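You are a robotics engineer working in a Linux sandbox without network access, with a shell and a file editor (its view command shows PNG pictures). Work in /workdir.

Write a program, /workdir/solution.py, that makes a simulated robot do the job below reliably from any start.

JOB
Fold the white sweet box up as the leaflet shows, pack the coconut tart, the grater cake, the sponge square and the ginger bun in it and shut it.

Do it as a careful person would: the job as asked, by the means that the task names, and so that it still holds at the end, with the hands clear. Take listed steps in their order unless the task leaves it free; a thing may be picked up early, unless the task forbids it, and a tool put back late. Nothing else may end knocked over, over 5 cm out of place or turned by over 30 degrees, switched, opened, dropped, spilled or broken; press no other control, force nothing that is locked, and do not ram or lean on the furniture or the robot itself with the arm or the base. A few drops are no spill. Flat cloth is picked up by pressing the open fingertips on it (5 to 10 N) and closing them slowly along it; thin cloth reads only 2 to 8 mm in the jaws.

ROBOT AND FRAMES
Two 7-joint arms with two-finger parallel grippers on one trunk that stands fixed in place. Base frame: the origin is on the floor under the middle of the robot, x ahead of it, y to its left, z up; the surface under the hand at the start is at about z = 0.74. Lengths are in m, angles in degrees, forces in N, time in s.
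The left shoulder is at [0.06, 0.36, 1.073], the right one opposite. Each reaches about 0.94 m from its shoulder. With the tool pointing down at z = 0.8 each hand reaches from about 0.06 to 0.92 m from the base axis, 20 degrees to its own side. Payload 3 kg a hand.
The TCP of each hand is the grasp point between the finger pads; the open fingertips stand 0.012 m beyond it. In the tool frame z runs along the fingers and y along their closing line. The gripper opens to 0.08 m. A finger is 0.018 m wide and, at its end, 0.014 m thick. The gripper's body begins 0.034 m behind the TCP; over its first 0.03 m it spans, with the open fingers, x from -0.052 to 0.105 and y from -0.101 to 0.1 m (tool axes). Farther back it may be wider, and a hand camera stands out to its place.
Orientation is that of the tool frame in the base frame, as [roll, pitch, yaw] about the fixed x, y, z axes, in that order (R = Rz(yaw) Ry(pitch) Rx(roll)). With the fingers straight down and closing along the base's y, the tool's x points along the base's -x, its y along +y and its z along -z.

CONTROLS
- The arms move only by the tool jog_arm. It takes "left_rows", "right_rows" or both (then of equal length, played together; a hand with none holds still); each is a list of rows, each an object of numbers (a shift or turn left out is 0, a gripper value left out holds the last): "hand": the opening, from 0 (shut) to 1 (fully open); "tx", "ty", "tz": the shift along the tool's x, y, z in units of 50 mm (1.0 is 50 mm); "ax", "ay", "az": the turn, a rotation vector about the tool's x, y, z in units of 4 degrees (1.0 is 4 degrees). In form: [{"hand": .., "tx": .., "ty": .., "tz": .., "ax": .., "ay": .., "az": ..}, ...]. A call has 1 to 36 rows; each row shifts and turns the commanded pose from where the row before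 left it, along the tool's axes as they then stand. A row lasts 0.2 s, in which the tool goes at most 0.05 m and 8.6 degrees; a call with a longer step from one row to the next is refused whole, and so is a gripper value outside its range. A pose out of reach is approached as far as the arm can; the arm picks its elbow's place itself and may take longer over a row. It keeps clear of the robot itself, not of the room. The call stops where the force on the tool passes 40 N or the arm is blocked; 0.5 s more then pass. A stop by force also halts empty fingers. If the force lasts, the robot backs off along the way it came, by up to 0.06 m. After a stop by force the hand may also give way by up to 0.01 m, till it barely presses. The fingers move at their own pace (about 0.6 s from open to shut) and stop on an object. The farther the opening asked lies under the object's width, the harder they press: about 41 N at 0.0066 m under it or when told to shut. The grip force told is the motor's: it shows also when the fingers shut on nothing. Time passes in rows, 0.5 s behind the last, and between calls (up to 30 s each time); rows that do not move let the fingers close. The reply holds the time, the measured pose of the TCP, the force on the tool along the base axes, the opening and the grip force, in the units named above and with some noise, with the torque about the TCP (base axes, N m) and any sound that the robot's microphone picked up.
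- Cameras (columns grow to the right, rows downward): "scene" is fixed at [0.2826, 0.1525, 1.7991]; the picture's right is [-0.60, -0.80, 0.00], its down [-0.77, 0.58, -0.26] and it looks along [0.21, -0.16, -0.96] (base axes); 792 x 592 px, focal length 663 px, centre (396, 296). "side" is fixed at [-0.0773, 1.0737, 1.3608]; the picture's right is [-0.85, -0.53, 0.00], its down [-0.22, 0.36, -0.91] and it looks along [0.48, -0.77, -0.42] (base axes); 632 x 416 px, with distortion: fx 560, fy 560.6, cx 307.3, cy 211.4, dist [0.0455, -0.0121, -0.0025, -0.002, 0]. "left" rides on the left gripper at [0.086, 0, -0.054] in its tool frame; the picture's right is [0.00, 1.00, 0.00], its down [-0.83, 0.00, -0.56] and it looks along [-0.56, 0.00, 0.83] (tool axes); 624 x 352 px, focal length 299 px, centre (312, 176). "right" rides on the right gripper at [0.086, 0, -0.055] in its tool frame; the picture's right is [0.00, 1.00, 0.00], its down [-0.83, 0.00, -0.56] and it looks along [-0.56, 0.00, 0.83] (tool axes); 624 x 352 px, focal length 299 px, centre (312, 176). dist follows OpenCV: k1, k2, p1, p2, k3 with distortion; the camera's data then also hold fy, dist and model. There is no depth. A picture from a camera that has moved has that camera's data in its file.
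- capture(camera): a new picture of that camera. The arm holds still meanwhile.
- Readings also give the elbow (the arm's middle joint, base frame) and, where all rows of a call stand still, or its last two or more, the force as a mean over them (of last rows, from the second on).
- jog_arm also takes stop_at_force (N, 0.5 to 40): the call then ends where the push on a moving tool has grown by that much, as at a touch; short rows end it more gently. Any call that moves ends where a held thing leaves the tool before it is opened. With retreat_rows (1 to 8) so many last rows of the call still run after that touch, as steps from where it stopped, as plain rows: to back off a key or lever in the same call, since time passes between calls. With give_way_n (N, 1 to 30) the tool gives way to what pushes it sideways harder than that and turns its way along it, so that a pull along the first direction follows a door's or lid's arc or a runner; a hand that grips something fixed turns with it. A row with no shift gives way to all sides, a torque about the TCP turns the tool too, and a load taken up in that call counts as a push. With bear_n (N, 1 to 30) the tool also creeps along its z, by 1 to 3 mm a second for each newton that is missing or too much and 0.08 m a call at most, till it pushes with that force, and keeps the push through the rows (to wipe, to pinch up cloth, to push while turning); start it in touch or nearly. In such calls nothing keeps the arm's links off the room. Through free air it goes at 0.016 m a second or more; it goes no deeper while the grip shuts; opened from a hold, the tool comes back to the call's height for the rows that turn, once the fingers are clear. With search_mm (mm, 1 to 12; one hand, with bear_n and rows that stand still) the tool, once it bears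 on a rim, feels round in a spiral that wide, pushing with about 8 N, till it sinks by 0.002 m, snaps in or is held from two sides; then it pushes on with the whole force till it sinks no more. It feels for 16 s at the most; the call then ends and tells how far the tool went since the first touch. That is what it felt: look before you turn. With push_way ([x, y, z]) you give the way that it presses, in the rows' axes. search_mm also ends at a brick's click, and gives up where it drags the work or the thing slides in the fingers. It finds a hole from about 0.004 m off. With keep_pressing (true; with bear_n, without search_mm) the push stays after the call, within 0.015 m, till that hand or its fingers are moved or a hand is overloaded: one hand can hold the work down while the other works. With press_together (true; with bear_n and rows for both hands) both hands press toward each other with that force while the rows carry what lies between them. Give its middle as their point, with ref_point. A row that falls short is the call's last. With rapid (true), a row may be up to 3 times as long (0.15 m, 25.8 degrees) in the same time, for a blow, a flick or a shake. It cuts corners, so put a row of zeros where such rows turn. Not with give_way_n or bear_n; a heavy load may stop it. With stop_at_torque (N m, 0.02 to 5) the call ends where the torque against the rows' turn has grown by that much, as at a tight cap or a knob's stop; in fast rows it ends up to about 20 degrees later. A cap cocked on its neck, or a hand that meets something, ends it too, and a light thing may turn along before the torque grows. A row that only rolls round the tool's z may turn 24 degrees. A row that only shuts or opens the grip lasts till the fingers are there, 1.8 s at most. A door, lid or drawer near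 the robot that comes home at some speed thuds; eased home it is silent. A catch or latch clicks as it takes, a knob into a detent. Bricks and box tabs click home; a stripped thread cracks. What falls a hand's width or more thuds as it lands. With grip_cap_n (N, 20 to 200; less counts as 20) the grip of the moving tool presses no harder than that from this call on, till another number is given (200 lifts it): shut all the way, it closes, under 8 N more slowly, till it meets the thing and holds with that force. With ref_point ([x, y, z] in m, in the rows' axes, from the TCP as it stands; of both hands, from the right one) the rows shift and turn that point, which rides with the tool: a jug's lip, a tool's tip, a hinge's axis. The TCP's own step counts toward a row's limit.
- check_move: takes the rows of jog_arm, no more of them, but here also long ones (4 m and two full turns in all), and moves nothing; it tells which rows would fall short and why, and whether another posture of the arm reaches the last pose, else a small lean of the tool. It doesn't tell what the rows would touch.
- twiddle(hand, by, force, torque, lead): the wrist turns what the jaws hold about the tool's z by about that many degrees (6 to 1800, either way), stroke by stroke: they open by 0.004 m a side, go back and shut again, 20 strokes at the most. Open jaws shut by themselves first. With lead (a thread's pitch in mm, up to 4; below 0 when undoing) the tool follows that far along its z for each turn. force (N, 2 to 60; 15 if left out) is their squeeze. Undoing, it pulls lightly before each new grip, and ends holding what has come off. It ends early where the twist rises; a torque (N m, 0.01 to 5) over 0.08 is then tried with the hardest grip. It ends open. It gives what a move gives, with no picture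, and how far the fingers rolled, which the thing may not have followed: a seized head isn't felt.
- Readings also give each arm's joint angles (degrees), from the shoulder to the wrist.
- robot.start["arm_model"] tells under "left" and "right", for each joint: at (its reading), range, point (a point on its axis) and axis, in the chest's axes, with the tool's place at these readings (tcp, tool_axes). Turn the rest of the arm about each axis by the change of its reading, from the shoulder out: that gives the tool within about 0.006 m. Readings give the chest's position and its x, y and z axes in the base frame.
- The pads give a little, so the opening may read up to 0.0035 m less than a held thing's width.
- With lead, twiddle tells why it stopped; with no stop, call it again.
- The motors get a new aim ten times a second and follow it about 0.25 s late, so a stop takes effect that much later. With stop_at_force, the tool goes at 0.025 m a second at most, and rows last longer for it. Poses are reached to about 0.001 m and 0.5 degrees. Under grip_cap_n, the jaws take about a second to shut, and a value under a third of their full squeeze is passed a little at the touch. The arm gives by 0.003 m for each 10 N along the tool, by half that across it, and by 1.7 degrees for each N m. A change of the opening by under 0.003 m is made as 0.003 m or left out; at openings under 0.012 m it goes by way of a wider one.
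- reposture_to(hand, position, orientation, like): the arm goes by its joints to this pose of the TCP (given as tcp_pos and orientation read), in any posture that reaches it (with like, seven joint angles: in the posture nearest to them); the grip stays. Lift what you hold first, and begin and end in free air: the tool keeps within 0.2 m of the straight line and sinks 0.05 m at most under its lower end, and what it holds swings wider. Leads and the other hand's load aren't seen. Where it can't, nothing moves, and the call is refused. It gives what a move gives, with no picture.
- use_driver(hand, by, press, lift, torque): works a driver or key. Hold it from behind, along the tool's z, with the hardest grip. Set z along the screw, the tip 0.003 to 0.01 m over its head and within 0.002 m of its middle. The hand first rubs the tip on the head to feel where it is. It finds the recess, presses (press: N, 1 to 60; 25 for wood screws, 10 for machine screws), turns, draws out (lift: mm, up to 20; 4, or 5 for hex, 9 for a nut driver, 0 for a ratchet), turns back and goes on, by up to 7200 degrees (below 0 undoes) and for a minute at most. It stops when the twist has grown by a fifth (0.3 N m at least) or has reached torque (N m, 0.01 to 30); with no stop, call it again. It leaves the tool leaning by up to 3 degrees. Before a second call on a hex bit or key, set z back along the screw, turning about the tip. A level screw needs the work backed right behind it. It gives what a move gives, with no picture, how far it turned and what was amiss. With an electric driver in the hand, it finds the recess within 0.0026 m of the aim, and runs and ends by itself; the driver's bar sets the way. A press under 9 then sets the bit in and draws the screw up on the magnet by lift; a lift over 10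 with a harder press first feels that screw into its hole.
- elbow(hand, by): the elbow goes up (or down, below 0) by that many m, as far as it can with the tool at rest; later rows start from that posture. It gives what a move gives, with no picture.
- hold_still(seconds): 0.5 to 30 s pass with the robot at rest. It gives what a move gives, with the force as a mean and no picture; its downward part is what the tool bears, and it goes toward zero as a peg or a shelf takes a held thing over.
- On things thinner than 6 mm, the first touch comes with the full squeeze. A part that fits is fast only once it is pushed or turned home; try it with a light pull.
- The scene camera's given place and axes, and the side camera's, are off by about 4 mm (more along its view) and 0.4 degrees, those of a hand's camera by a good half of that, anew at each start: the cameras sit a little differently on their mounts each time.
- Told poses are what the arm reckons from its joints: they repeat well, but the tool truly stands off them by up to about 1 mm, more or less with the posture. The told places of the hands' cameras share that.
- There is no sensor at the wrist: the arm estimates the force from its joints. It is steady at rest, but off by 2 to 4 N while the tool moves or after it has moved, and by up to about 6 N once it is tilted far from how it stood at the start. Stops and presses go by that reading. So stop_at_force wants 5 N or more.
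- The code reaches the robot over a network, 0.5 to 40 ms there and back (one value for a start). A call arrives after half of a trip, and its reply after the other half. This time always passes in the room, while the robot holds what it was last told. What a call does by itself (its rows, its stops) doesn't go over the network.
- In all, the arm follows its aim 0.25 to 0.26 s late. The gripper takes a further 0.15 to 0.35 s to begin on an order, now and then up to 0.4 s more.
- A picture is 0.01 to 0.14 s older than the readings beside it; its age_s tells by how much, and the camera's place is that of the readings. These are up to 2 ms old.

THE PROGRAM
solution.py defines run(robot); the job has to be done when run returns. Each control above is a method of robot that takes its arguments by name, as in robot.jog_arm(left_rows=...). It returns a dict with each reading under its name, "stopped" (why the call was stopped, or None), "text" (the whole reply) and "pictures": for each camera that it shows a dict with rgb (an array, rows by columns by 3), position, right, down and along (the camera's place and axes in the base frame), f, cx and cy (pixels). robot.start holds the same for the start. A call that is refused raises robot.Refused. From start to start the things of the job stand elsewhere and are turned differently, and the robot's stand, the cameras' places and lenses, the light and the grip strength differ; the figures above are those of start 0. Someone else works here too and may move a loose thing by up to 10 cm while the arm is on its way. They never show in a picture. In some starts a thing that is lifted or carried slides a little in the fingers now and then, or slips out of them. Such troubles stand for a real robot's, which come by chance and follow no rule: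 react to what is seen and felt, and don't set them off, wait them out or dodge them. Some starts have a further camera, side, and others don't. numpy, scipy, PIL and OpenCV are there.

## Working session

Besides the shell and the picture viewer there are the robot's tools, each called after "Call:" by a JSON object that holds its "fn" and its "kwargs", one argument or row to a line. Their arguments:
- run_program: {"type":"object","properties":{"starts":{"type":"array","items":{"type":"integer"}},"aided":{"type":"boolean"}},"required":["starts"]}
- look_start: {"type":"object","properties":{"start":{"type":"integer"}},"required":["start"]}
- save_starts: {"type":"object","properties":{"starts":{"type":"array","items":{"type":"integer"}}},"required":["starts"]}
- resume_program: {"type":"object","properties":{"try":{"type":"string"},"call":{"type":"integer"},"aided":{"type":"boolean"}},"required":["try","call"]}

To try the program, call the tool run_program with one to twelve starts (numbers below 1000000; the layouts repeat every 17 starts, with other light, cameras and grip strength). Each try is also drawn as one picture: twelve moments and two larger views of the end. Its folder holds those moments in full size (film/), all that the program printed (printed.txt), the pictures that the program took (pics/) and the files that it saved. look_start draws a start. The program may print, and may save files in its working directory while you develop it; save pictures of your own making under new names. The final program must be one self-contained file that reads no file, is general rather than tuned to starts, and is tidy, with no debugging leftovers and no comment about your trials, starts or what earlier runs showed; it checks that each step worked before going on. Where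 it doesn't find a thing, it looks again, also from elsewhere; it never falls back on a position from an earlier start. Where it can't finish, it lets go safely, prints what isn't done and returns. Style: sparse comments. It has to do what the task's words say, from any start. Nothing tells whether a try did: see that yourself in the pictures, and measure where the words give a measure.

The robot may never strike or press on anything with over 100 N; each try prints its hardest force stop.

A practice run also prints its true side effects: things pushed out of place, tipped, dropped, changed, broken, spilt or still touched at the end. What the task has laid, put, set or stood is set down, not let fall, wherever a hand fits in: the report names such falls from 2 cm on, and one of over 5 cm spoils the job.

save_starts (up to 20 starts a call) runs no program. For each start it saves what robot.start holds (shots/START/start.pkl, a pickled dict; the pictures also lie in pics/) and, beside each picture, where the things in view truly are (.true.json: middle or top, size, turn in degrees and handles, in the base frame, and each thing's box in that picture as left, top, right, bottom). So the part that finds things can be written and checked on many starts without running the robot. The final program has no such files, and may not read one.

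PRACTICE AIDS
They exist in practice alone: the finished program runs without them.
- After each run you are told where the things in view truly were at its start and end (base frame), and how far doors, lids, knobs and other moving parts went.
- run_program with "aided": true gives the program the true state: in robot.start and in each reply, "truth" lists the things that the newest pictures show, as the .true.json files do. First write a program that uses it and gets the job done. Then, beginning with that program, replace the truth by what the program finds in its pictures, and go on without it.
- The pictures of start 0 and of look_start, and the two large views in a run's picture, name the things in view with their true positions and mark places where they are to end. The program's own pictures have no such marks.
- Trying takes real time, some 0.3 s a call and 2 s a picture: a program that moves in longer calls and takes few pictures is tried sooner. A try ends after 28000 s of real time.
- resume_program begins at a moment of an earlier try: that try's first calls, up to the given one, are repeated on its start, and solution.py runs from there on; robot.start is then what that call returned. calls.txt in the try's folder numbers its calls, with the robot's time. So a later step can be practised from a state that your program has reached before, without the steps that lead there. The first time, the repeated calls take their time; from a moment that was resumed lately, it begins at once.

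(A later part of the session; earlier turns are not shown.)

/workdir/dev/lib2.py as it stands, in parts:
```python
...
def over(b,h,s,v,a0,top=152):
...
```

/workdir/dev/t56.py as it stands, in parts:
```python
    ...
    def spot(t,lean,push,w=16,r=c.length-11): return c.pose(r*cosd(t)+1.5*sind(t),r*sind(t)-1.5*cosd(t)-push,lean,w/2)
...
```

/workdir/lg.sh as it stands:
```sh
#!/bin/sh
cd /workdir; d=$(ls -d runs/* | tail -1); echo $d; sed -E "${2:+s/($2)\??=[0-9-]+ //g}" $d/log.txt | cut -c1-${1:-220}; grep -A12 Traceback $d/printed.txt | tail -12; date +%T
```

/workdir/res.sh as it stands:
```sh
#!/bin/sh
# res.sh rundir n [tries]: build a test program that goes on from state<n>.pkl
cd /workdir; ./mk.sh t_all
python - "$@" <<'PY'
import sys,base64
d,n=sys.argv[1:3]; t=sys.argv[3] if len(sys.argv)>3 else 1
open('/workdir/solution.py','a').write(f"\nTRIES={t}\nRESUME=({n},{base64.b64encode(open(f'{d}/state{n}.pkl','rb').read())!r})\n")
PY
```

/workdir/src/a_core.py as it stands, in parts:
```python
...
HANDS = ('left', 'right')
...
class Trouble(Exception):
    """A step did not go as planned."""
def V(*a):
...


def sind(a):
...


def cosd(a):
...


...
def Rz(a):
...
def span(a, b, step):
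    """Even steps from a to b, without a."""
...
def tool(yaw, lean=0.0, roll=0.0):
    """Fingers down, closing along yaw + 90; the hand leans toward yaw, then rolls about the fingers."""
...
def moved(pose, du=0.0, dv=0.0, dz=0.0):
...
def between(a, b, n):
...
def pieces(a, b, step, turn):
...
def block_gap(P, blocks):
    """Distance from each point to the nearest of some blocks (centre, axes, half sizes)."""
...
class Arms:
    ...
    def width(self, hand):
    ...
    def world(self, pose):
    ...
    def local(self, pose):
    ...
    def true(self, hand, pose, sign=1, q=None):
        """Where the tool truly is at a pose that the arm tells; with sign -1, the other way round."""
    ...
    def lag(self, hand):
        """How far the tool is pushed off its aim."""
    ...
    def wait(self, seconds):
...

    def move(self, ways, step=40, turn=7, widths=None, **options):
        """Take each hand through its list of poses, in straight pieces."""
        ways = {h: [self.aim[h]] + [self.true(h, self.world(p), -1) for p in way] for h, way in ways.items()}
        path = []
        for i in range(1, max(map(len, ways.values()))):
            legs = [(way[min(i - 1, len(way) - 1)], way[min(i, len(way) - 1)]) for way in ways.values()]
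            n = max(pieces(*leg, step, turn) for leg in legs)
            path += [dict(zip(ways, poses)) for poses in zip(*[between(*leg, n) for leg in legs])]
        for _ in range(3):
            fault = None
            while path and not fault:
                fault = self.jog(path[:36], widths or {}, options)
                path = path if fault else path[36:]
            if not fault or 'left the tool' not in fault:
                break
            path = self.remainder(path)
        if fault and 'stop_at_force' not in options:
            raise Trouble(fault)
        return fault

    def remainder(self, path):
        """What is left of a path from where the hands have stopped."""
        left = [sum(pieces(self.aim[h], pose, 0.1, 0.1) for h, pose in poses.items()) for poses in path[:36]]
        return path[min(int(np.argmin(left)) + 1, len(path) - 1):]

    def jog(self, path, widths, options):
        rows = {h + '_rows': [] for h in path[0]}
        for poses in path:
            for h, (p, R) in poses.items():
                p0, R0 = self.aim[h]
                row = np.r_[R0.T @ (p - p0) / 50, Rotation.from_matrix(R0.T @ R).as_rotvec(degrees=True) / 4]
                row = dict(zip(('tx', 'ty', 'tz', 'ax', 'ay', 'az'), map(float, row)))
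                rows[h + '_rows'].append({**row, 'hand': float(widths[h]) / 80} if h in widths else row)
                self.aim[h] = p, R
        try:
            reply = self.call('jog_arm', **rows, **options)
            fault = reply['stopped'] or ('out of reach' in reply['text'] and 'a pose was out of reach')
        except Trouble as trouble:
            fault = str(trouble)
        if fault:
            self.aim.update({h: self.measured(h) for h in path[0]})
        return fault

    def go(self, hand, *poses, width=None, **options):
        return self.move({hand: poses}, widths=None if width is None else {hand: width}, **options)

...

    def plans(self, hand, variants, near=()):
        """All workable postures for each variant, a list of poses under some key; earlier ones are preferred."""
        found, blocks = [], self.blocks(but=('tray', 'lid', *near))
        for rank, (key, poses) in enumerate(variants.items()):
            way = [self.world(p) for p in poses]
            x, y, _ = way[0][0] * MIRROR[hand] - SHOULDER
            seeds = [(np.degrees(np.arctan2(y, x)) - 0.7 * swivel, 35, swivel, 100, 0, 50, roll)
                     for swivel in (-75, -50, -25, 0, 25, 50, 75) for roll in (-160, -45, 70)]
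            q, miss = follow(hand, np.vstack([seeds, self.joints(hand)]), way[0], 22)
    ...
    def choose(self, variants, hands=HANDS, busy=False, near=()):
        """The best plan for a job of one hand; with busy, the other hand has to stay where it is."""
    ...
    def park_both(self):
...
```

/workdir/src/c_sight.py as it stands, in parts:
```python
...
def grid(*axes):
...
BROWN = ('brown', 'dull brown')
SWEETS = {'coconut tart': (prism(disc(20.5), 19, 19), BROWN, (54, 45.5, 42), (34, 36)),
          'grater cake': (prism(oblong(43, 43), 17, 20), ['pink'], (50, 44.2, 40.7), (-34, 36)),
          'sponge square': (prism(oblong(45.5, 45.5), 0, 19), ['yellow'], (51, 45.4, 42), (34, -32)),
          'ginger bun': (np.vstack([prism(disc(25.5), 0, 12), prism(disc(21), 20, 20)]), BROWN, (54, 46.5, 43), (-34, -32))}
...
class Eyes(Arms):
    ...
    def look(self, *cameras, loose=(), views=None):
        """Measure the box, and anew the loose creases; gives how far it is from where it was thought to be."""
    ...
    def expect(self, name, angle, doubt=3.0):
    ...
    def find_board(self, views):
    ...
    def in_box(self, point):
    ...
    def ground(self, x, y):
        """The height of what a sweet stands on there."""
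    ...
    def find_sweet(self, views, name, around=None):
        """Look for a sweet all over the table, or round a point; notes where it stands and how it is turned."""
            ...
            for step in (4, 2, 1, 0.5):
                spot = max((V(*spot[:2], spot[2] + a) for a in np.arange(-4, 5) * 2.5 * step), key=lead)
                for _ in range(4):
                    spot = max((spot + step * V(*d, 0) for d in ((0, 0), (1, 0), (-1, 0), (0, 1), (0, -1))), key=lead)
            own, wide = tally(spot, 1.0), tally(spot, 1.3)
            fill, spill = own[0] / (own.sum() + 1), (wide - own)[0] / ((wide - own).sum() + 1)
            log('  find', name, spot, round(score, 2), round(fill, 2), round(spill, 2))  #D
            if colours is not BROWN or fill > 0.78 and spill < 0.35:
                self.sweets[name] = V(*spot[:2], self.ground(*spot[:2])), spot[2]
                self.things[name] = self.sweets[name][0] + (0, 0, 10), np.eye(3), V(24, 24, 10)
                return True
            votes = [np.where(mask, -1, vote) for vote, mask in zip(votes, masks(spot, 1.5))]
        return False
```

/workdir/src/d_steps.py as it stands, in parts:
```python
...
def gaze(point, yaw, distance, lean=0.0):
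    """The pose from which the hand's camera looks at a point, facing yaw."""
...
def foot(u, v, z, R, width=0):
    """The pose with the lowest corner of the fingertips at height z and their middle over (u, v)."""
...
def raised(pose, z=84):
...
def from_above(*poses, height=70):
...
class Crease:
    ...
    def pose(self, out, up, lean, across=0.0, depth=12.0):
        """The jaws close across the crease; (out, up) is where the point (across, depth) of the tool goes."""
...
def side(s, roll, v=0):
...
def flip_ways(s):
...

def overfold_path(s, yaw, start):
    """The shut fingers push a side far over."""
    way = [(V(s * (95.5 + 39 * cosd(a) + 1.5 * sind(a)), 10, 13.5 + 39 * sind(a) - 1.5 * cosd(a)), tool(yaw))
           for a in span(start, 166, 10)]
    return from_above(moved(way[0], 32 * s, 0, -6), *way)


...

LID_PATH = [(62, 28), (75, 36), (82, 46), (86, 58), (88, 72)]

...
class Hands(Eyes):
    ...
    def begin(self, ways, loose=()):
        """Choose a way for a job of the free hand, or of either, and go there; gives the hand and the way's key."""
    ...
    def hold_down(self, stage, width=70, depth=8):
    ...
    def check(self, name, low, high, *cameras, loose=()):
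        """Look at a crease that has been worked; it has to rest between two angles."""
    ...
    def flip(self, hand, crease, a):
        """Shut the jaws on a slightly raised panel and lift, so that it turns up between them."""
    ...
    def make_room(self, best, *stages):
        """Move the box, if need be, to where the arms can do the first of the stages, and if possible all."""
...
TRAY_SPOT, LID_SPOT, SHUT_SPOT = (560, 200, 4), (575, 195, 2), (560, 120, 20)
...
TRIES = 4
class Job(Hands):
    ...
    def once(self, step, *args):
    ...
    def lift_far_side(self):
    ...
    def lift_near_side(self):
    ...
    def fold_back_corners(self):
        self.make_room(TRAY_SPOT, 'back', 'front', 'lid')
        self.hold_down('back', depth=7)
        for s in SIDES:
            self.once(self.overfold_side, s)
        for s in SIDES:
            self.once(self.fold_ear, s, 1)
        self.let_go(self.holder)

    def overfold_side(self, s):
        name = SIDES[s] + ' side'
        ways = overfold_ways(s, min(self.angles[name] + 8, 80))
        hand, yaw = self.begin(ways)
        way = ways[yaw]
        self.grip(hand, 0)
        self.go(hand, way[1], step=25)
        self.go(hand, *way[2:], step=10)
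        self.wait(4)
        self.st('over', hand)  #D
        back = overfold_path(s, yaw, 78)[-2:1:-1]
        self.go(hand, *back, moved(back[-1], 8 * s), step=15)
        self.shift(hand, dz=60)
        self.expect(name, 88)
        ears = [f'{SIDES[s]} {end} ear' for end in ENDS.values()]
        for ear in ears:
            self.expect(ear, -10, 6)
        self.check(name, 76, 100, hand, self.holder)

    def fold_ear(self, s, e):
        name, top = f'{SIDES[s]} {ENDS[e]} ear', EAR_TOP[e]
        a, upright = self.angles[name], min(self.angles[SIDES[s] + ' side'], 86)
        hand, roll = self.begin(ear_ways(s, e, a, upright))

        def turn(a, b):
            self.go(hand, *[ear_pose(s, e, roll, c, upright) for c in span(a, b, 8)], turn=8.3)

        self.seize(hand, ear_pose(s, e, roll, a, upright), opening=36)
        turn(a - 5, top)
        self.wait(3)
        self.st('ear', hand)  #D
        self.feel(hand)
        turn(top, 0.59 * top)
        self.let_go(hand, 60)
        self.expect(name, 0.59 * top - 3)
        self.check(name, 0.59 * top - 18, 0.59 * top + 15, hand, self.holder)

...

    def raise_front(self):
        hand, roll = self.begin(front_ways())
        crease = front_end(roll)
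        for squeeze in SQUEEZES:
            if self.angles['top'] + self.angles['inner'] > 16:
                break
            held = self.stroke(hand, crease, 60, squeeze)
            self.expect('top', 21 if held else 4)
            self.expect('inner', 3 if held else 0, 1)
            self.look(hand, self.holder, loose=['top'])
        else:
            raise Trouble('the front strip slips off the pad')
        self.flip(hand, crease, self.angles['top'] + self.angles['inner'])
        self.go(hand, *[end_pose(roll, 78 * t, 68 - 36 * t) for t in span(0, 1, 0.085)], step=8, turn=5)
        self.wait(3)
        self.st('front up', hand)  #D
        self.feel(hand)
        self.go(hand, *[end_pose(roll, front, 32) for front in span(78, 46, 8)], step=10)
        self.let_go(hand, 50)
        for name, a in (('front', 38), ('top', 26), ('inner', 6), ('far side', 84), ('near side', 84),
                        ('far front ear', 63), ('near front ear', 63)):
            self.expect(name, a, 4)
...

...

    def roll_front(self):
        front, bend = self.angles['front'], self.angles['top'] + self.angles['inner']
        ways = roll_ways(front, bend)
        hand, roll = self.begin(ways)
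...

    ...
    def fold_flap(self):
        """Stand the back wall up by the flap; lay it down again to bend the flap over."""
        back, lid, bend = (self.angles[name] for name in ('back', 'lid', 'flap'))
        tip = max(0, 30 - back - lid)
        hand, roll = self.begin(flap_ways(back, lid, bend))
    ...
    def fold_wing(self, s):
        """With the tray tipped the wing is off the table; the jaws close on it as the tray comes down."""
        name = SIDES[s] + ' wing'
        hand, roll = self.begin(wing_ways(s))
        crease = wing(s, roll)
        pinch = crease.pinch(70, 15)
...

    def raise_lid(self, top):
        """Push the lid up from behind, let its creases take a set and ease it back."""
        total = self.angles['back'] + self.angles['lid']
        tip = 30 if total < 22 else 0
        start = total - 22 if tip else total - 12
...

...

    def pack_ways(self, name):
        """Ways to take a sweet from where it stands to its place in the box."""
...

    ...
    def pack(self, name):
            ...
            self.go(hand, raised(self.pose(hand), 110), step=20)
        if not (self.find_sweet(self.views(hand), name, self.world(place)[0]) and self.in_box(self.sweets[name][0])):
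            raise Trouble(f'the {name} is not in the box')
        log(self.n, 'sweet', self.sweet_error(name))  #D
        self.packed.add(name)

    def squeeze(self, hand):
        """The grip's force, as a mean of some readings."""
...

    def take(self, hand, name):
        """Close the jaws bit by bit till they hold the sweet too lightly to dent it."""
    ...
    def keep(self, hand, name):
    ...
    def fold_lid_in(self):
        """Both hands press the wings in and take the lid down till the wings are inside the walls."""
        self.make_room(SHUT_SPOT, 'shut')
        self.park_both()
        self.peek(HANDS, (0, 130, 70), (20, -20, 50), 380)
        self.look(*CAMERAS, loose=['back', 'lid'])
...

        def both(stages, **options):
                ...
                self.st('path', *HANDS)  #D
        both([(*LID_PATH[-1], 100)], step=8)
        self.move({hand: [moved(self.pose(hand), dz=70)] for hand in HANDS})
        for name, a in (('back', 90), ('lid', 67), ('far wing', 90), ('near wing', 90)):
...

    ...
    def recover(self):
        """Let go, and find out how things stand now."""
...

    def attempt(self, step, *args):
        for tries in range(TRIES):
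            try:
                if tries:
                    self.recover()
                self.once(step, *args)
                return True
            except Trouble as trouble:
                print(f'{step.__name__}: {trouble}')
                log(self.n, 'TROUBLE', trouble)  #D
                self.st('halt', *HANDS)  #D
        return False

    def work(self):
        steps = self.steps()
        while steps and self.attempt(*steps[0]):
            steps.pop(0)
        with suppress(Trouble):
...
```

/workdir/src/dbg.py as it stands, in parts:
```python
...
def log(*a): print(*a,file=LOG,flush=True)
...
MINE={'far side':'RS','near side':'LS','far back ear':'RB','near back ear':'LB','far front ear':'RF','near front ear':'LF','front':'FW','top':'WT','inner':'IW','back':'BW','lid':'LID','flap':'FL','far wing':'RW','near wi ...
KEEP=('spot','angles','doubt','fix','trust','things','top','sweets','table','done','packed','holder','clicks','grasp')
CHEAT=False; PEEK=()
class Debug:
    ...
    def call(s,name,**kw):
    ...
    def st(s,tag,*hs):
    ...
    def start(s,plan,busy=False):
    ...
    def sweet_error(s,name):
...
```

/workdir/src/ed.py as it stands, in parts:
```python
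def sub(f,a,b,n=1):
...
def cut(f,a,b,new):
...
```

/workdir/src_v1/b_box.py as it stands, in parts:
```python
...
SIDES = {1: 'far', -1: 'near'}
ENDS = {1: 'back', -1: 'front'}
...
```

```bash
cd /workdir; for d in 101_start3 100_start4 093_start7; do echo "## $d"; sed -n '/== fold_lid_in/,$p' runs/$d/log.txt | sed -E 's/(LS|RS|LB|RB|LF|RF|FW|WT|IW)\??=[0-9-]+(\([0-9]+\))? //g' | grep -v plan | cut -c1-200; done
```

```text
## 101_start3
555 == fold_lid_in t=786
555 make_room shut 0.1s
561 look slr d1 sh0.99 [531. 196.   4.] err[ 0.2  0.3 -0.1] BW=45(45)~1.3 LID=20(20)~1.5 LW=58(62) 1.0s
570 look slr d1 sh0.99 [531. 196.   4.] err[-0.4  0.   0.1] 0.5s
573 squeezed l[ 92. 166. 171.] e[ 0.4  0.  -0.3] w0.0/33 r[-93. 167. 169.] e[-0.4  0.9 -0.2] w0.0/34 BW=44 RW=91 FL=100 LW=90 LID=20 box[ 0.4 -0.   2. ] 0 t0
574 path l[ 92.  99. 182.] e[ 0.6 -0.2 -0.1] w0.0/33 r[-93.  99. 179.] e[-0.3  0.6 -1.1] w0.0/34 BW=62 RW=90 FL=100 LW=91 LID=26 box[ 0.3 -2.   1. ] 0 t0
575 path l[ 93.  44. 169.] e[ 0.8 -0.3 -0.6] w0.0/32 r[-93.  44. 167.] e[-0.4  0.3 -1.2] w0.0/34 BW=75 RW=90 FL=100 LW=90 LID=34 box[ 0.2 -3.   2. ] 0 t0
576 path l[ 93.   8. 147.] e[ 0.6 -0.8  0.5] w0.0/32 r[-93.   9. 145.] e[-0.2  0.4 -0.4] w0.0/34 BW?=75 RW=91 FL=100 LW=90 LID=42 box[ 0.2 -3.   1. ] 0 t0
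577 path l[ 93. -15. 117.] e[0.9 0.  0.1] w0.0/32 r[-93. -15. 115.] e[-0.3  1.  -0.5] w0.0/34 BW?=75 RW=90 FL=100 LW=90 LID=54 box[ 0.3 -2.   1. ] 1 t0
578 path l[ 93. -28.  83.] e[ 0.9  0.2 -0.2] w0.0/32 r[-93. -27.  81.] e[-0.4  1.2 -0.6] w0.0/34 BW?=75 RW=91 FL=100 LW=89 LID=67 box[ 0.4 -1.   1. ] 1 t0
583 look slr d1 sh0.99 [530. 195.   5.] err[-0.7  1.4 -0.2] BW=90~0.6 LID=56(57)~0.8 1.1s
583 == shut_lid t=825
589 look rs d1 sh0.97 [531. 196.   5.] err[ 0.2  2.  -0.4] 0.4s
594 pressed r[ -0. -48.  61.] e[-0.2  0.6  0.5] w0.0/34 BW?=89 RW=88 FL=99 LW=88 LID=91 box[-1.5 -3.9  1. ] -1 t0
598 look rs d3 sh0.98 [530. 193.   4.] err[0.4 1.4 0.5] LID=97(91)~2.4 FL=92(99) 0.5s
END t=853 pics 133
## 100_start4
563 == fold_lid_in t=808
563 make_room shut 0.2s
569 look slr d1 sh0.98 [560. 120.  20.] err[ 0.4 -0.3 -0.1] BW=42(44)~1.2 LID=22(20)~1.4 LW=68(58) 0.9s
578 look slr d0 sh0.98 [561. 120.  20.] err[ 0.5 -0.3  0.1] LW=68(58) 0.5s
581 squeezed l[ 93. 170. 167.] e[ 0.5 -0.2  0.1] w0.0/21 r[-93. 170. 167.] e[-0.  -0.2 -0.3] w0.0/22 BW=42 FL=100 LW=90 LID=20 RW=89 box[-0.4  0.5  1. ] 0 t0
582 path l[ 93.  99. 180.] e[ 0.   0.4 -0.1] w0.0/21 r[-93.  98. 180.] e[-0.3 -1.  -0.5] w0.0/21 BW=62 FL=100 LW=91 LID=25 RW=89 box[-0.1 -1.8  2. ] 0 t0
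583 path l[ 94.  44. 168.] e[ 0.7  0.3 -0.6] w0.0/22 r[-93.  43. 168.] e[-0.1 -0.6 -0.4] w0.0/21 BW=76 FL=100 LW=90 LID=32 RW=89 box[ 0.5 -3.   1. ] 0 t0
584 path l[ 94.   8. 145.] e[ 1.   0.1 -0.1] w0.0/20 r[-93.   8. 145.] e[-0.4 -0.4 -0.4] w0.0/21 BW?=76 FL=100 LW=88 LID=42 RW=89 box[ 0.8 -2.1  1. ] 0 t0
585 path l[ 93. -16. 115.] e[ 0.3 -0.2 -0.5] w0.0/21 r[-92. -16. 116.] e[ 0.4 -0.1 -0. ] w0.0/22 BW?=76 FL=100 LW=90 LID=52 RW=90 box[-0.1 -1.8  1. ] 0 t0
586 path l[ 94. -29.  81.] e[ 0.6 -0.2 -0.7] w0.0/22 r[-93. -29.  81.] e[ 0.2  0.  -0.1] w0.0/22 BW?=76 FL=100 LW=89 LID=66 RW=90 box[ 0.8 -2.1  1. ] 0 t0
591 look slr d2 sh0.99 [562. 118.  20.] err[0.7 0.7 0.2] BW=92~0.8 LID=63(66)~2.3 1.0s
591 == shut_lid t=849
596 look rs d1 sh0.98 [562. 118.  20.] err[1.4 0.7 0.2] 0.4s
600 pressed r[  1. -49.  62.] e[ 0.7 -0.6  1.1] w0.0/22 BW?=90 FL=100 LW=88 LID=91 RW=88 box[-1.3 -2.4  1. ] -0 t0
604 look rs d2 sh0.99 [563. 116.  20.] err[1.  0.9 0.3] LID=88(91)~0.8 FL=92(100) 0.4s
END t=873 pics 135
## 093_start7
572 == fold_lid_in t=789
572 make_room shut 0.2s
577 look slr d1 sh0.99 [562. 198.   1.] err[ 0.4  0.8 -0.1] BW=44(44)~1.1 LID=19(20)~1.3 1.0s
584 look slr d0 sh0.99 [562. 198.   1.] err[ 0.2  0.7 -0.1] 0.5s
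587 squeezed l[ 93. 169. 170.] e[ 1.  -0.3  0.2] w0.0/27 r[-94. 169. 169.] e[-1.3 -0.3  0.5] w0.0/29 BW=43 FL=100 RW=90 LW=88 LID=21 box[-0.2  0.3  2. ] 0 t0
588 path l[ 92.  98. 182.] e[-0.2 -1.   0. ] w0.0/27 r[-95. 100. 181.] e[-0.3  0.   0.1] w0.0/29 BW=62 FL=100 RW=91 LW=88 LID=26 box[-1.2 -1.7  1. ] -1 t0
589 path l[ 92.  43. 169.] e[ 0.3 -0.6 -0.3] w0.0/28 r[-94.  45. 170.] e[-0.6  0.7  1.3] w0.0/30 BW=75 FL=100 RW=89 LW=90 LID=33 box[-0.2 -1.7  1. ] 0 t0
590 path l[ 92.   8. 146.] e[-0.4 -0.5 -0.2] w0.0/28 r[-93.   8. 146.] e[-0.6 -0.4  0.8] w0.0/29 BW?=75 FL=100 RW=90 LW=92 LID=42 box[-0.2 -1.7  1. ] 0 t0
591 path l[ 92. -16. 117.] e[ 0.3 -0.9 -0.1] w0.0/27 r[-93. -16. 116.] e[-0.4  0.1  0.4] w0.0/30 BW?=75 FL=100 RW=88 LW=92 LID=53 box[-0.2 -0.7  1. ] 0 t0
592 path l[ 92. -30.  82.] e[ 0.1 -1.3 -0.7] w0.0/28 r[-93. -29.  82.] e[-0.5 -0.1  1.1] w0.0/29 BW?=75 FL=100 RW=89 LW=91 LID=67 box[-0.2 -1.7  1. ] 0 t0
597 look slr d1 sh0.99 [562. 196.   1.] err[ 0.3  0.4 -0.3] BW=91~0.5 LID=67(67)~1.3 1.0s
597 == shut_lid t=825
602 look rs d0 sh0.98 [563. 197.   0.] err[ 0.7  0.5 -0.5] 0.4s
606 pressed r[  0. -48.  62.] e[-0.3  0.4  1.4] w0.0/29 BW?=90 FL=100 RW=88 LW=88 LID=91 box[-0.7 -2.5  1. ] 1 t0
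610 look rs d1 sh0.98 [562. 195.   1.] err[ 0.3  1.3 -0.4] LID=98(91)~2.5 FL=92(100) 0.6s
610 TROUBLE the lid rests at 98 degrees
610 halt l[-60. 471. 336.] e[ 0.1 -0.1 -0.2] w0.0/28 r[-79. -58. 168.] e[-0.2 -0.6  0.2] w0.0/30 BW?=90 FL=100 RW?=88 LW=88 LID=91 box[-0.3 -1.3  1. ] 0 t0
END t=848 pics 148
```

```bash
cd /workdir; cat src/ed.py; grep -n "stop_at_force\|options" src/d_steps.py src/c_sight.py; PYTHONPATH=src python - <<'EOF'
from ed import *
cut('A','    def move(self, ways','    def remainder','''    def move(self, ways, step=40, turn=7, widths=None):
        """Take each hand through its list of poses; a stop for a lost hold is left to the next check of the grip."""
        ways = {h: [self.true(h, self.world(p), -1) for p in way] for h, way in ways.items()}
        for _ in range(5):
            path, fault = self.split(ways, step, turn), None
            while path and not fault:
                fault = self.jog(path[:36], widths or {})
                path = path if fault else path[36:]
            if not fault:
                return
            if 'left the tool' not in fault:
                break
            ways = {h: [poses[h] for poses in self.remainder(path)] for h in ways}
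        raise Trouble(fault)

    def split(self, ways, step, turn):
        """Short straight pieces that the hands go through together."""
        ways, path = {h: [self.aim[h], *way] for h, way in ways.items()}, []
        for i in range(1, max(map(len, ways.values()))):
            legs = [(way[min(i - 1, len(way) - 1)], way[min(i, len(way) - 1)]) for way in ways.values()]
            n = max(pieces(*leg, step, turn) for leg in legs)
            path += [dict(zip(ways, poses)) for poses in zip(*[between(*leg, n) for leg in legs])]
        return path

''')
sub('A',"def jog(self, path, widths, options):","def jog(self, path, widths):")
sub('A',"self.call('jog_arm', **rows, **options)","self.call('jog_arm', **rows)")
cut('A','    def go(self, hand','    def plans','''    def go(self, hand, *poses, width=None, **pace):
        self.move({hand: poses}, widths=None if width is None else {hand: width}, **pace)

    def shift(self, hand, du=0.0, dv=0.0, dz=0.0, **pace):
        self.go(hand, moved(self.pose(hand), du, dv, dz), **pace)

    def grip(self, hand, width):
        self.go(hand, self.pose(hand), width=width)

''')
cut('D','def overfold_path','EAR_TOP','''def overfold_pose(s, yaw, a):
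    """The shut fingers push a side far over."""
    return V(s * (95.5 + 39 * cosd(a) + 1.5 * sind(a)), 10, 13.5 + 39 * sind(a) - 1.5 * cosd(a)), tool(yaw)


def overfold_ways(s, start=75):
    return {yaw: from_above(moved(way[0], 32 * s, 0, -6), *way)
            for yaw in (90, -90) for way in [[overfold_pose(s, yaw, a) for a in (start, 110, 166)]]}


''')
cut('D','    def overfold_side','    def fold_ear','''    def overfold_side(self, s):
        """Push a side so far over that it rests upright."""
        name = SIDES[s] + ' side'
        self.worked, start = [name], min(self.angles[name] + 18, 89)
        ways = overfold_ways(s, start)
        hand, yaw = self.begin(ways)
        self.grip(hand, 0)
        self.go(hand, ways[yaw][1], step=25)
        self.go(hand, *[overfold_pose(s, yaw, a) for a in span(start - 10, 149, 10)], step=10)
        for a in span(149, 167, 3):
            if self.lag(hand)[2] < 8.3:
                self.go(hand, overfold_pose(s, yaw, a))
        self.wait(4)
        self.st('over', hand)  #D
        height = (self.pose(hand)[0] + self.lag(hand))[2]
        back = [overfold_pose(s, yaw, a) for a in span(160, 88, 10)]
        self.go(hand, *back, moved(back[-1], 8 * s), step=15)
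        self.shift(hand, dz=60)
        self.expect(name, 86)
        for end in ENDS.values():
            self.expect(f'{SIDES[s]} {end} ear', -10, 6)
        self.check(name, 76, 100, hand, self.holder)
        if height > 36:
            raise Trouble(f'the {name} did not go far enough over')

''')
sub('D',"self.hold_down('back', depth=7)","self.hold_down('back', 78, 9)")
sub('D',"LID_PATH = [(62, 28), (75, 36), (82, 46), (86, 58), (88, 72)]","LID_PATH = [(62, 28), (75, 36), (82, 46), (86, 58), (88, 72), (89, 77)]")
sub('D',"""        both([(*LID_PATH[-1], 100)], step=8)
""","""        self.wait(6)
        self.st('set', *HANDS)  #D
        both([(*LID_PATH[-1], 100)], step=5)
""")
EOF
./res.sh runs/101_start10 575
```

```text
def sub(f,a,b,n=1):
    f='/workdir/src/'+{'A':'a_core.py','B':'b_box.py','C':'c_sight.py','D':'d_steps.py','G':'dbg.py'}.get(f,f)
    s=open(f).read(); assert s.count(a)>=1,(f,a); assert n==0 or s.count(a)==n,(f,a,s.count(a)); open(f,'w').write(s.replace(a,b))
def cut(f,a,b,new):
    f='/workdir/src/'+{'A':'a_core.py','B':'b_box.py','C':'c_sight.py','D':'d_steps.py','G':'dbg.py'}.get(f,f)
    s=open(f).read(); assert s.count(a)==1,(f,a,s.count(a)); i=s.index(a); j=s.index(b,i+1); open(f,'w').write(s[:i]+new+s[j:])
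src/d_steps.py:917:        def both(stages, **options):
src/d_steps.py:918:            self.move({plan.hand: [cheek(s, *stage, plan.key) for stage in stages] for s, plan in zip((-1, 1), plans)}, **options)
```

Call:
{"fn": "resume_program", "kwargs": {
  "try": "101_start10",
  "call": 575,
  "aided": true
}}

```text
start 10: the program ran to its end; ended at 877 s after 43 calls; force stops 0; side effects: none; picture: runs/102_start10/film.png
truly, at the start (base frame, m): white sweet box middle [0.635, 0.219, 0.741], turned 5.0 degrees; coconut tart middle [0.633, -0.254, 0.762], turned -23.0 degrees; white sweet box inside top [0.635, 0.22, 0.743], turned 5.0 degrees; grater cake middle [0.665, -0.178, 0.762], turned -19.0 degrees; sponge square middle [0.698, -0.103, 0.762], turned -28.0 degrees; ginger bun middle [0.73, -0.027, 0.762], turned -23.0 degrees; white sweet box left side middle [0.529, 0.209, 0.741], turned to 0.0 degrees (shut 90.0, open 0.0); white sweet box left back ear middle [0.52, 0.32, 0.741], turned to 0.0 degrees (shut 90.0, open 0.0); white sweet box back wall middle [0.625, 0.329, 0.741], turned to -0.0 degrees (shut 90.0, open 0.0); white sweet box left front ear middle [0.539, 0.097, 0.741], turned to -0.0 degrees (shut 90.0, open 0.0); white sweet box front wall middle [0.645, 0.108, 0.741], turned to -0.0 degrees (shut 90.0, open 0.0); white sweet box right side middle [0.741, 0.228, 0.741], turned to 0.0 degrees (shut 90.0, open 0.0); white sweet box left lid wing middle [0.52, 0.43, 0.741], turned to 0.0 degrees (shut 90.0, open 0.0); white sweet box wall top middle [0.647, 0.08, 0.741], turned to -0.0 degrees (shut 90.0, open 0.0); white sweet box right back ear middle [0.731, 0.338, 0.741], turned to 0.0 degrees (shut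 90.0, open 0.0); white sweet box lid middle [0.616, 0.435, 0.741], turned to 0.0 degrees (shut 90.0, open 0.0)
truly, at the end (base frame, m): white sweet box middle [0.563, 0.116, 0.741], turned 20.0 degrees; coconut tart middle [0.583, 0.162, 0.753], turned 113.0 degrees; white sweet box inside top [0.563, 0.118, 0.743], turned 20.0 degrees; grater cake middle [0.516, 0.14, 0.753], turned 155.0 degrees; sponge square middle [0.606, 0.097, 0.753], turned 65.0 degrees; ginger bun middle [0.542, 0.073, 0.753], turned 122.0 degrees; white sweet box left front ear middle [0.542, 0.02, 0.766], turned to 89.6 degrees (shut 90.0, open 0.0); white sweet box left lid wing middle [0.489, 0.092, 0.769], turned to 87.8 degrees (shut 90.0, open 0.0); white sweet box left side middle [0.486, 0.088, 0.766], turned to 89.4 degrees (shut 90.0, open 0.0); white sweet box wall top middle [0.592, 0.038, 0.791], turned to 79.9 degrees (shut 90.0, open 0.0); white sweet box inner wall middle [0.59, 0.041, 0.768], turned to 99.1 degrees (shut 90.0, open 0.0); white sweet box lid middle [0.562, 0.121, 0.788], turned to 91.3 degrees (shut 90.0, open 0.0); white sweet box lid flap middle [0.588, 0.048, 0.766], turned to 100.1 degrees (shut 90.0, open 0.0); white sweet box front wall middle [0.593, 0.035, 0.766], turned to 89.5 degrees (shut 90.0, open 0.0); white sweet box right front ear middle [0.641, 0.056, 0.766], turned to 89.6 degrees (shut 90.0, open 0.0); white sweet box left back ear middle [0.484, 0.176, 0.766], turned to 90.0 degrees (shut 90.0, open 0.0)
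truly, parts that move: white sweet box left side turns from 90 (shut) to 0 (open) degrees: 0 at the start, -0.1 to 151.6 on the way, 89.4 at the end; white sweet box left back ear turns from 90 (shut) to 0 (open) degrees: 0 at the start, -38.9 to 154.8 on the way, 90 at the end; white sweet box back wall turns from 90 (shut) to 0 (open) degrees: -0 at the start, -1 to 90.5 on the way, 90.5 at the end; white sweet box left front ear turns from 90 (shut) to 0 (open) degrees: -0 at the start, -38.5 to 108.1 on the way, 89.6 at the end; white sweet box front wall turns from 90 (shut) to 0 (open) degrees: -0 at the start, -0.2 to 90.5 on the way, 89.5 at the end; white sweet box right side turns from 90 (shut) to 0 (open) degrees: 0 at the start, 0 to 148.8 on the way, 88.7 at the end; white sweet box left lid wing turns from 90 (shut) to 0 (open) degrees: 0 at the start, 0 to 121 on the way, 87.8 at the end; white sweet box wall top turns from 90 (shut) to 0 (open) degrees: -0 at the start, -0.1 to 97.5 on the way, 79.9 at the end
Done.
```

```bash
cd /workdir; ./lg.sh 220 'LS|RS|LB|RB|LF|RF|FW|WT|IW'
```

```text
runs/102_start10
575 == fold_lid_in t=805
575 make_room shut 0.1s
577 plan l (20, 0) room 115
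581 look slr d1 sh0.99 [562. 120.  20.] err[-0.   0.1 -0.2] WT=90(80) BW=43(43)~1.1 LID=20(20)~1.2 RB=93(88) 1.4s
581 plan r 22 room 79
586 plan l 22 room 79
590 look slr d0 sh0.98 [562. 120.  20.] err[ 0.1 -0.  -0.1] RB=93(88) 0.6s
593 squeezed l[ 94. 172. 166.] e[ 0.6 -0.6  0.1] w0.0/25 r[-93. 172. 166.] e[ 0.1 -0.3 -0.1] w0.0/22 BW=42 FL=100 RW=88 LW=89 LID=20 box[-0.1  0.1  1. ] 0 t0
594 path l[ 93.  98. 180.] e[-0.  -0.3 -0.6] w0.0/25 r[-94.  98. 180.] e[-0.7 -0.7 -0.7] w0.0/21 BW=63 FL=100 RW=90 LW=89 LID=25 box[ 0.2 -2.2  2. ] 0 t0
595 path l[ 94.  44. 168.] e[ 0.6 -0.1 -0.1] w0.0/24 r[-93.  43. 169.] e[-0.2 -0.3  0.3] w0.0/22 BW=75 FL=100 RW=89 LW=89 LID=32 box[-0.2 -3.1  1. ] 0 t0
596 path l[ 93.   8. 145.] e[ 0.5 -0.4 -0.2] w0.0/25 r[-93.   8. 145.] e[-0.4 -0.5  0.1] w0.0/21 BW?=75 FL=100 RW=89 LW=89 LID=42 box[-0.2 -3.1  1. ] 0 t0
597 path l[ 94. -16. 115.] e[ 0.9 -0.1 -0.4] w0.0/25 r[-93. -17. 116.] e[-0.  -0.9  0.2] w0.0/22 BW?=75 FL=100 RW=88 LW=90 LID=53 box[-0.2 -3.1  1. ] 0 t0
598 path l[ 93. -28.  81.] e[ 0.2  0.6 -0.5] w0.0/24 r[-93. -29.  81.] e[ 0.2  0.  -0. ] w0.0/22 BW?=75 FL=100 RW=89 LW=90 LID=67 box[ 0.2 -2.2  1. ] 0 t0
599 path l[ 93. -31.  67.] e[ 0.4  0.4 -0.6] w0.0/24 r[-93. -31.  68.] e[-0.   0.4 -0.2] w0.0/22 BW?=75 FL=100 RW=89 LW=90 LID=73 box[-0.2 -3.1  1. ] 0 t0
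600 set l[ 94. -31.  67.] e[ 0.8  0.3 -0.5] w0.0/24 r[-93. -31.  68.] e[-0.   0.1 -0.1] w0.0/22 BW?=75 FL=100 RW=88 LW=90 LID=73 box[-0.2 -3.1  1. ] 0 t0
605 look slr d3 sh0.99 [563. 118.  20.] err[ 0.3  0.8 -0.1] WT=90(80) IW=90(99) BW=92~0.5 LID=73(73)~1.9 1.2s
605 == shut_lid t=855
605 plan r 0 room 58
610 look rs d1 sh0.98 [562. 118.  20.] err[-0.6  0.7 -0. ] WT=90(80) IW=90(99) 0.5s
614 pressed r[  0. -48.  61.] e[0.1 0.  0.7] w0.0/22 BW?=90 FL=100 RW=88 LW=88 LID=91 box[-0.  -1.8  1. ] 0 t0
615 plan r (20, -25) room 126
618 look rs d1 sh0.99 [563. 118.  20.] err[0.1 1.5 0. ] WT=90(80) IW=90(99) LID=88(91)~0.5 FL=92(100) 0.7s
END t=877 pics 13
12:49:05
```

```bash
cd /workdir; PYTHONPATH=src python - <<'EOF'
from ed import *
cut('D','    def pack_ways','    def squeeze','''    def grasps(self, name):
        """The yaws at which the open fingers come down round a sweet clear of the other sweets and of the walls."""
        point, turn = self.sweets[name]
        others, gaps = [self.things[other] for other in self.sweets if other != name], {}
        for yaw in turn + np.arange(0, 360, 45 if SWEETS[name][1] is BROWN else 90):
            tips = point + grid((-9, 9), (-48, -34, 34, 48), [12]) @ Rz(yaw).T
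            beyond = (np.abs((tips - self.origin) @ self.axes)[:, :2] - (81.5, 84)).max(1)
            gaps[yaw - self.spot[2]] = min(block_gap(tips, others).min(), np.abs(beyond).min() - 3)
        return [yaw for yaw, gap in gaps.items() if gap > min(max(gaps.values()) - 1, 6)]

    def pack_ways(self, name):
        """Ways to take a sweet from where it stands to its place in the box; the camera keeps off the lid."""
        point, (u, v) = self.local((self.sweets[name][0], np.eye(3)))[0], SWEETS[name][3]
        inside = self.in_box(self.sweets[name][0])
        places = [yaw for yaw in ((45, 225) if u * v > 0 else (135, -45)) if v < 0 or sind(yaw) > 0]
        grasps = [yaw for yaw in self.grasps(name) if not inside or sind(yaw) > -0.1]
        return {(round(grasp), lean, place): [raised(g, 110), g, raised(g), raised(d), d]
                for lean in ((0,) if inside else (0, 20)) for grasp in grasps for place in places
                for g, d in [(foot(*point[:2], point[2] + 8 - lean / 7, tool(grasp, lean)), (V(u, v, 23), tool(place)))]}

    def locate(self, name):
        """Find a sweet, from ever more places."""
        self.things.pop(name, None)
        if self.find_sweet(self.views('scene', *HANDS), name):
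            return
        self.park_both()
        views = self.views('scene')
        self.find_board(views)
        for hand, y in (('right', -200), ('left', 200), ('right', 100)):
            if self.find_sweet(views, name):
                return
            self.start(self.choose({0: [self.local(gaze((600, y, self.table), 0, 450, 18))]}, [hand]))
            views = self.views(hand)
        if not self.find_sweet(views, name):
            raise Trouble(f'the {name} was not found')

    def stays(self, hand, name, limit):
        """Look whether a sweet is still where it was."""
        was = self.sweets.pop(name)[0]
        return self.find_sweet(self.views(hand), name, was) and np.linalg.norm(self.sweets[name][0] - was) < limit

    def in_place(self, name):
        point = self.local((self.sweets[name][0], np.eye(3)))[0]
        return np.linalg.norm(point[:2] - SWEETS[name][3]) < 12

    def pack(self, name):
        self.worked = []
        for _ in range(6):
            if name not in self.sweets:
                self.locate(name)
            if self.in_place(name):
                return self.packed.add(name)
            plan = self.choose(self.pack_ways(name), near=('board', *SWEETS))
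            hand = self.start(plan)
            self.grip(hand, 68)
            if self.stays(hand, name, 12):
                log(self.n, 'sweet', self.sweet_error(name))  #D
                above, *way = min(self.pack_ways(name).values(), key=lambda way: sum(
                    np.abs(way[k][1] - plan.poses[k][1]).sum() for k in (1, 4)))
                self.go(hand, above, moved(way[0], dz=24), step=18)
                if self.stays(hand, name, 6):
                    log(self.n, 'sweet', self.sweet_error(name))  #D
                    self.transfer(hand, name, *way)
                else:
                    self.go(hand, above)
        raise Trouble(f'the {name} does not stay put')

    def transfer(self, hand, name, grasp, lifted, over, place):
        """Take a sweet to its place and look whether it is there; if that is cut short, put it back."""
        self.go(hand, grasp, step=12)
        del self.sweets[name]
        home, self.laden = self.world(grasp), hand
        try:
            self.take(hand, name)
            self.go(hand, lifted, step=15)
            self.keep(hand, name)
            self.go(hand, over, step=30)
            self.look(hand, 'scene')
            self.keep(hand, name)
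            self.go(hand, over, moved(place, dz=8), step=18)
            self.go(hand, moved(place, dz=0.5), step=3)
            self.st('placed', hand)  #D
        except Trouble:
            if self.squeeze(hand) > 0.8:
                home = self.local(home)
                self.go(hand, raised(self.pose(hand)), raised(home), home, step=15)
            raise
        finally:
            self.laden = None
            self.grip(hand, self.width(hand) + 14)
            self.go(hand, raised(self.pose(hand), 110), step=20)
        if self.find_sweet(self.views(hand), name, self.world(place)[0]):  #D
            log(self.n, 'sweet', self.sweet_error(name))  #D
        self.find_sweet(self.views(hand), name, self.world(place)[0])

''')
sub('D',"""        if self.find_sweet(self.views(hand), name, self.world(place)[0]):  #D
            log(self.n, 'sweet', self.sweet_error(name))  #D
        self.find_sweet(self.views(hand), name, self.world(place)[0])
""","""        self.find_sweet(self.views(hand), name, self.world(place)[0])
        name in self.sweets and log(self.n, 'sweet', self.sweet_error(name))  #D
""")
sub('C',"""                self.sweets[name] = V(*spot[:2], self.ground(*spot[:2])), spot[2]
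                self.things[name] = self.sweets[name][0] + (0, 0, 10), np.eye(3), V(24, 24, 10)""",
"""                point, turn = V(*spot[:2], self.ground(*spot[:2])), spot[2] * (colours is not BROWN)
                self.sweets[name], self.things[name] = (point, turn), (point + (0, 0, 10), Rz(turn), V(23, 23, 10))""")
# worked
sub('D',"""        name = SIDES[s] + ' side'
        for _ in range(3):
            if self.angles[name] < 12:
                self.lift_far_side() if s > 0 else self.lift_near_side()
            hand, (roll, top) = self.begin(flip_ways(s))
            a, depth = self.flip(hand, side(s, roll), self.angles[name])
            self.expect(name, self.bend(hand, side(s, roll), a, top, depth))
            self.look(hand, 'scene', loose=[name])
            if self.angles[name] > 52:
                return
        raise Trouble(f'the {name} does not stay up')
""","""        name = SIDES[s] + ' side'
        self.worked = ['far side', name]
        if self.angles[name] < 12:
            self.lift_far_side() if s > 0 else self.lift_near_side()
        hand, (roll, top) = self.begin(flip_ways(s))
        a, depth = self.flip(hand, side(s, roll), self.angles[name])
        self.expect(name, self.bend(hand, side(s, roll), a, top, depth))
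        self.check(name, 52, 100, hand, 'scene')
""")
sub('D',"""        a, upright = self.angles[name], min(""","""        self.worked = [name]
        a, upright = self.angles[name], min(""")
sub('D',"""    def raise_front(self):
""","""    def raise_front(self):
        self.worked = ['front', 'top']
""")
sub('D',"""    def roll_front(self):
""","""    def roll_front(self):
        self.worked = ['front', 'top', 'inner']
""")
sub('D',"""        back, lid, bend = (self.angles[name] for name in ('back', 'lid', 'flap'))
""","""        self.worked = ['back', 'lid', 'flap']
        back, lid, bend = (self.angles[name] for name in self.worked)
""")
sub('D',"""        name = SIDES[s] + ' wing'
""","""        name = SIDES[s] + ' wing'
        self.worked = [name]
""")
sub('D',"""        total = self.angles['back'] + self.angles['lid']
        tip = 30""","""        self.worked = ['back', 'lid']
        total = self.angles['back'] + self.angles['lid']
        tip = 30""")
sub('D',"""        self.make_room(SHUT_SPOT, 'shut')
        self.park_both()
""","""        self.worked = ['back', 'lid']
        self.make_room(SHUT_SPOT, 'shut')
        self.park_both()
""")
cut('D','    def attempt(','    def work(','''    def attempt(self, step, *args):
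        """Try a step till it is done, or till it has failed some times at the same point."""
        failures = []
        while failures.count(len(self.done)) < TRIES:
            try:
                if failures:
                    self.recover()
                self.once(step, *args)
                return True
            except Trouble as trouble:
                print(f'{step.__name__}: {trouble}')
                log(self.n, 'TROUBLE', trouble)  #D
                self.st('halt', *HANDS)  #D
                failures.append(len(self.done))
        return False

''')
sub('D',"def both(stages, **options):","def both(stages, **pace):")
sub('D',"for s, plan in zip((-1, 1), plans)}, **options)","for s, plan in zip((-1, 1), plans)}, **pace)")
sub('G',"'clicks','grasp')","'clicks','grasp','worked')")
EOF
./res.sh runs/101_start8 487 4
```

```text
(no output)
```

Call:
{"fn": "resume_program", "kwargs": {
  "try": "101_start8",
  "call": 487,
  "aided": true
}}

```text
start 8: the program ran to its end; ended at 929 s after 169 calls; force stops 0; side effects: none; picture: runs/103_start8/film.png
truly, at the start (base frame, m): white sweet box middle [0.594, 0.172, 0.741], turned 26.0 degrees; coconut tart middle [0.608, -0.134, 0.762], turned -78.0 degrees; white sweet box inside top [0.594, 0.174, 0.743], turned 26.0 degrees; grater cake middle [0.688, -0.117, 0.762], turned -74.0 degrees; sponge square middle [0.768, -0.1, 0.762], turned -83.0 degrees; ginger bun middle [0.848, -0.082, 0.762], turned -78.0 degrees; white sweet box right back ear middle [0.641, 0.318, 0.741], turned to 0.0 degrees (shut 90.0, open 0.0); white sweet box back wall middle [0.545, 0.272, 0.741], turned to -0.0 degrees (shut 90.0, open 0.0); white sweet box right lid wing middle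 [0.583, 0.412, 0.741], turned to 0.0 degrees (shut 90.0, open 0.0); white sweet box lid middle [0.498, 0.367, 0.741], turned to 0.0 degrees (shut 90.0, open 0.0); white sweet box right side middle [0.69, 0.219, 0.741], turned to -0.0 degrees (shut 90.0, open 0.0); white sweet box left back ear middle [0.45, 0.225, 0.741], turned to 0.0 degrees (shut 90.0, open 0.0); cooling board middle [0.728, -0.108, 0.746], turned -78.0 degrees; white sweet box left lid wing middle [0.411, 0.328, 0.741], turned to 0.0 degrees (shut 90.0, open 0.0); white sweet box left side middle [0.499, 0.125, 0.741], turned to 0.0 degrees (shut 90.0, open 0.0); white sweet box lid flap middle [0.454, 0.458, 0.741], turned to 0.0 degrees (shut 90.0, open 0.0)
truly, at the end (base frame, m): white sweet box middle [0.562, 0.119, 0.741], turned 20.0 degrees; coconut tart middle [0.583, 0.165, 0.753], turned 32.0 degrees; white sweet box inside top [0.562, 0.12, 0.743], turned 20.0 degrees; grater cake middle [0.519, 0.141, 0.753], turned 65.0 degrees; sponge square middle [0.608, 0.099, 0.753], turned 65.0 degrees; ginger bun middle [0.543, 0.077, 0.753], turned 166.0 degrees
truly, parts that move: white sweet box right back ear turns from 90 (shut) to 0 (open) degrees: 0 at the start, -30.9 to 155.1 on the way, 89.5 at the end; white sweet box back wall turns from 90 (shut) to 0 (open) degrees: -0 at the start, -1 to 90.5 on the way, 90.5 at the end; white sweet box right lid wing turns from 90 (shut) to 0 (open) degrees: 0 at the start, 0 to 120.4 on the way, 87.8 at the end; white sweet box lid turns from 90 (shut) to 0 (open) degrees: 0 at the start, -3.2 to 90.6 on the way, 90.6 at the end; white sweet box right side turns from 90 (shut) to 0 (open) degrees: -0 at the start, -0.1 to 149.4 on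 the way, 89.3 at the end; white sweet box left back ear turns from 90 (shut) to 0 (open) degrees: 0 at the start, -37 to 154.6 on the way, 90 at the end; white sweet box left lid wing turns from 90 (shut) to 0 (open) degrees: 0 at the start, 0 to 120.5 on the way, 87.8 at the end; white sweet box left side turns from 90 (shut) to 0 (open) degrees: 0 at the start, -0.1 to 151.1 on the way, 89.3 at the end
Done.
```

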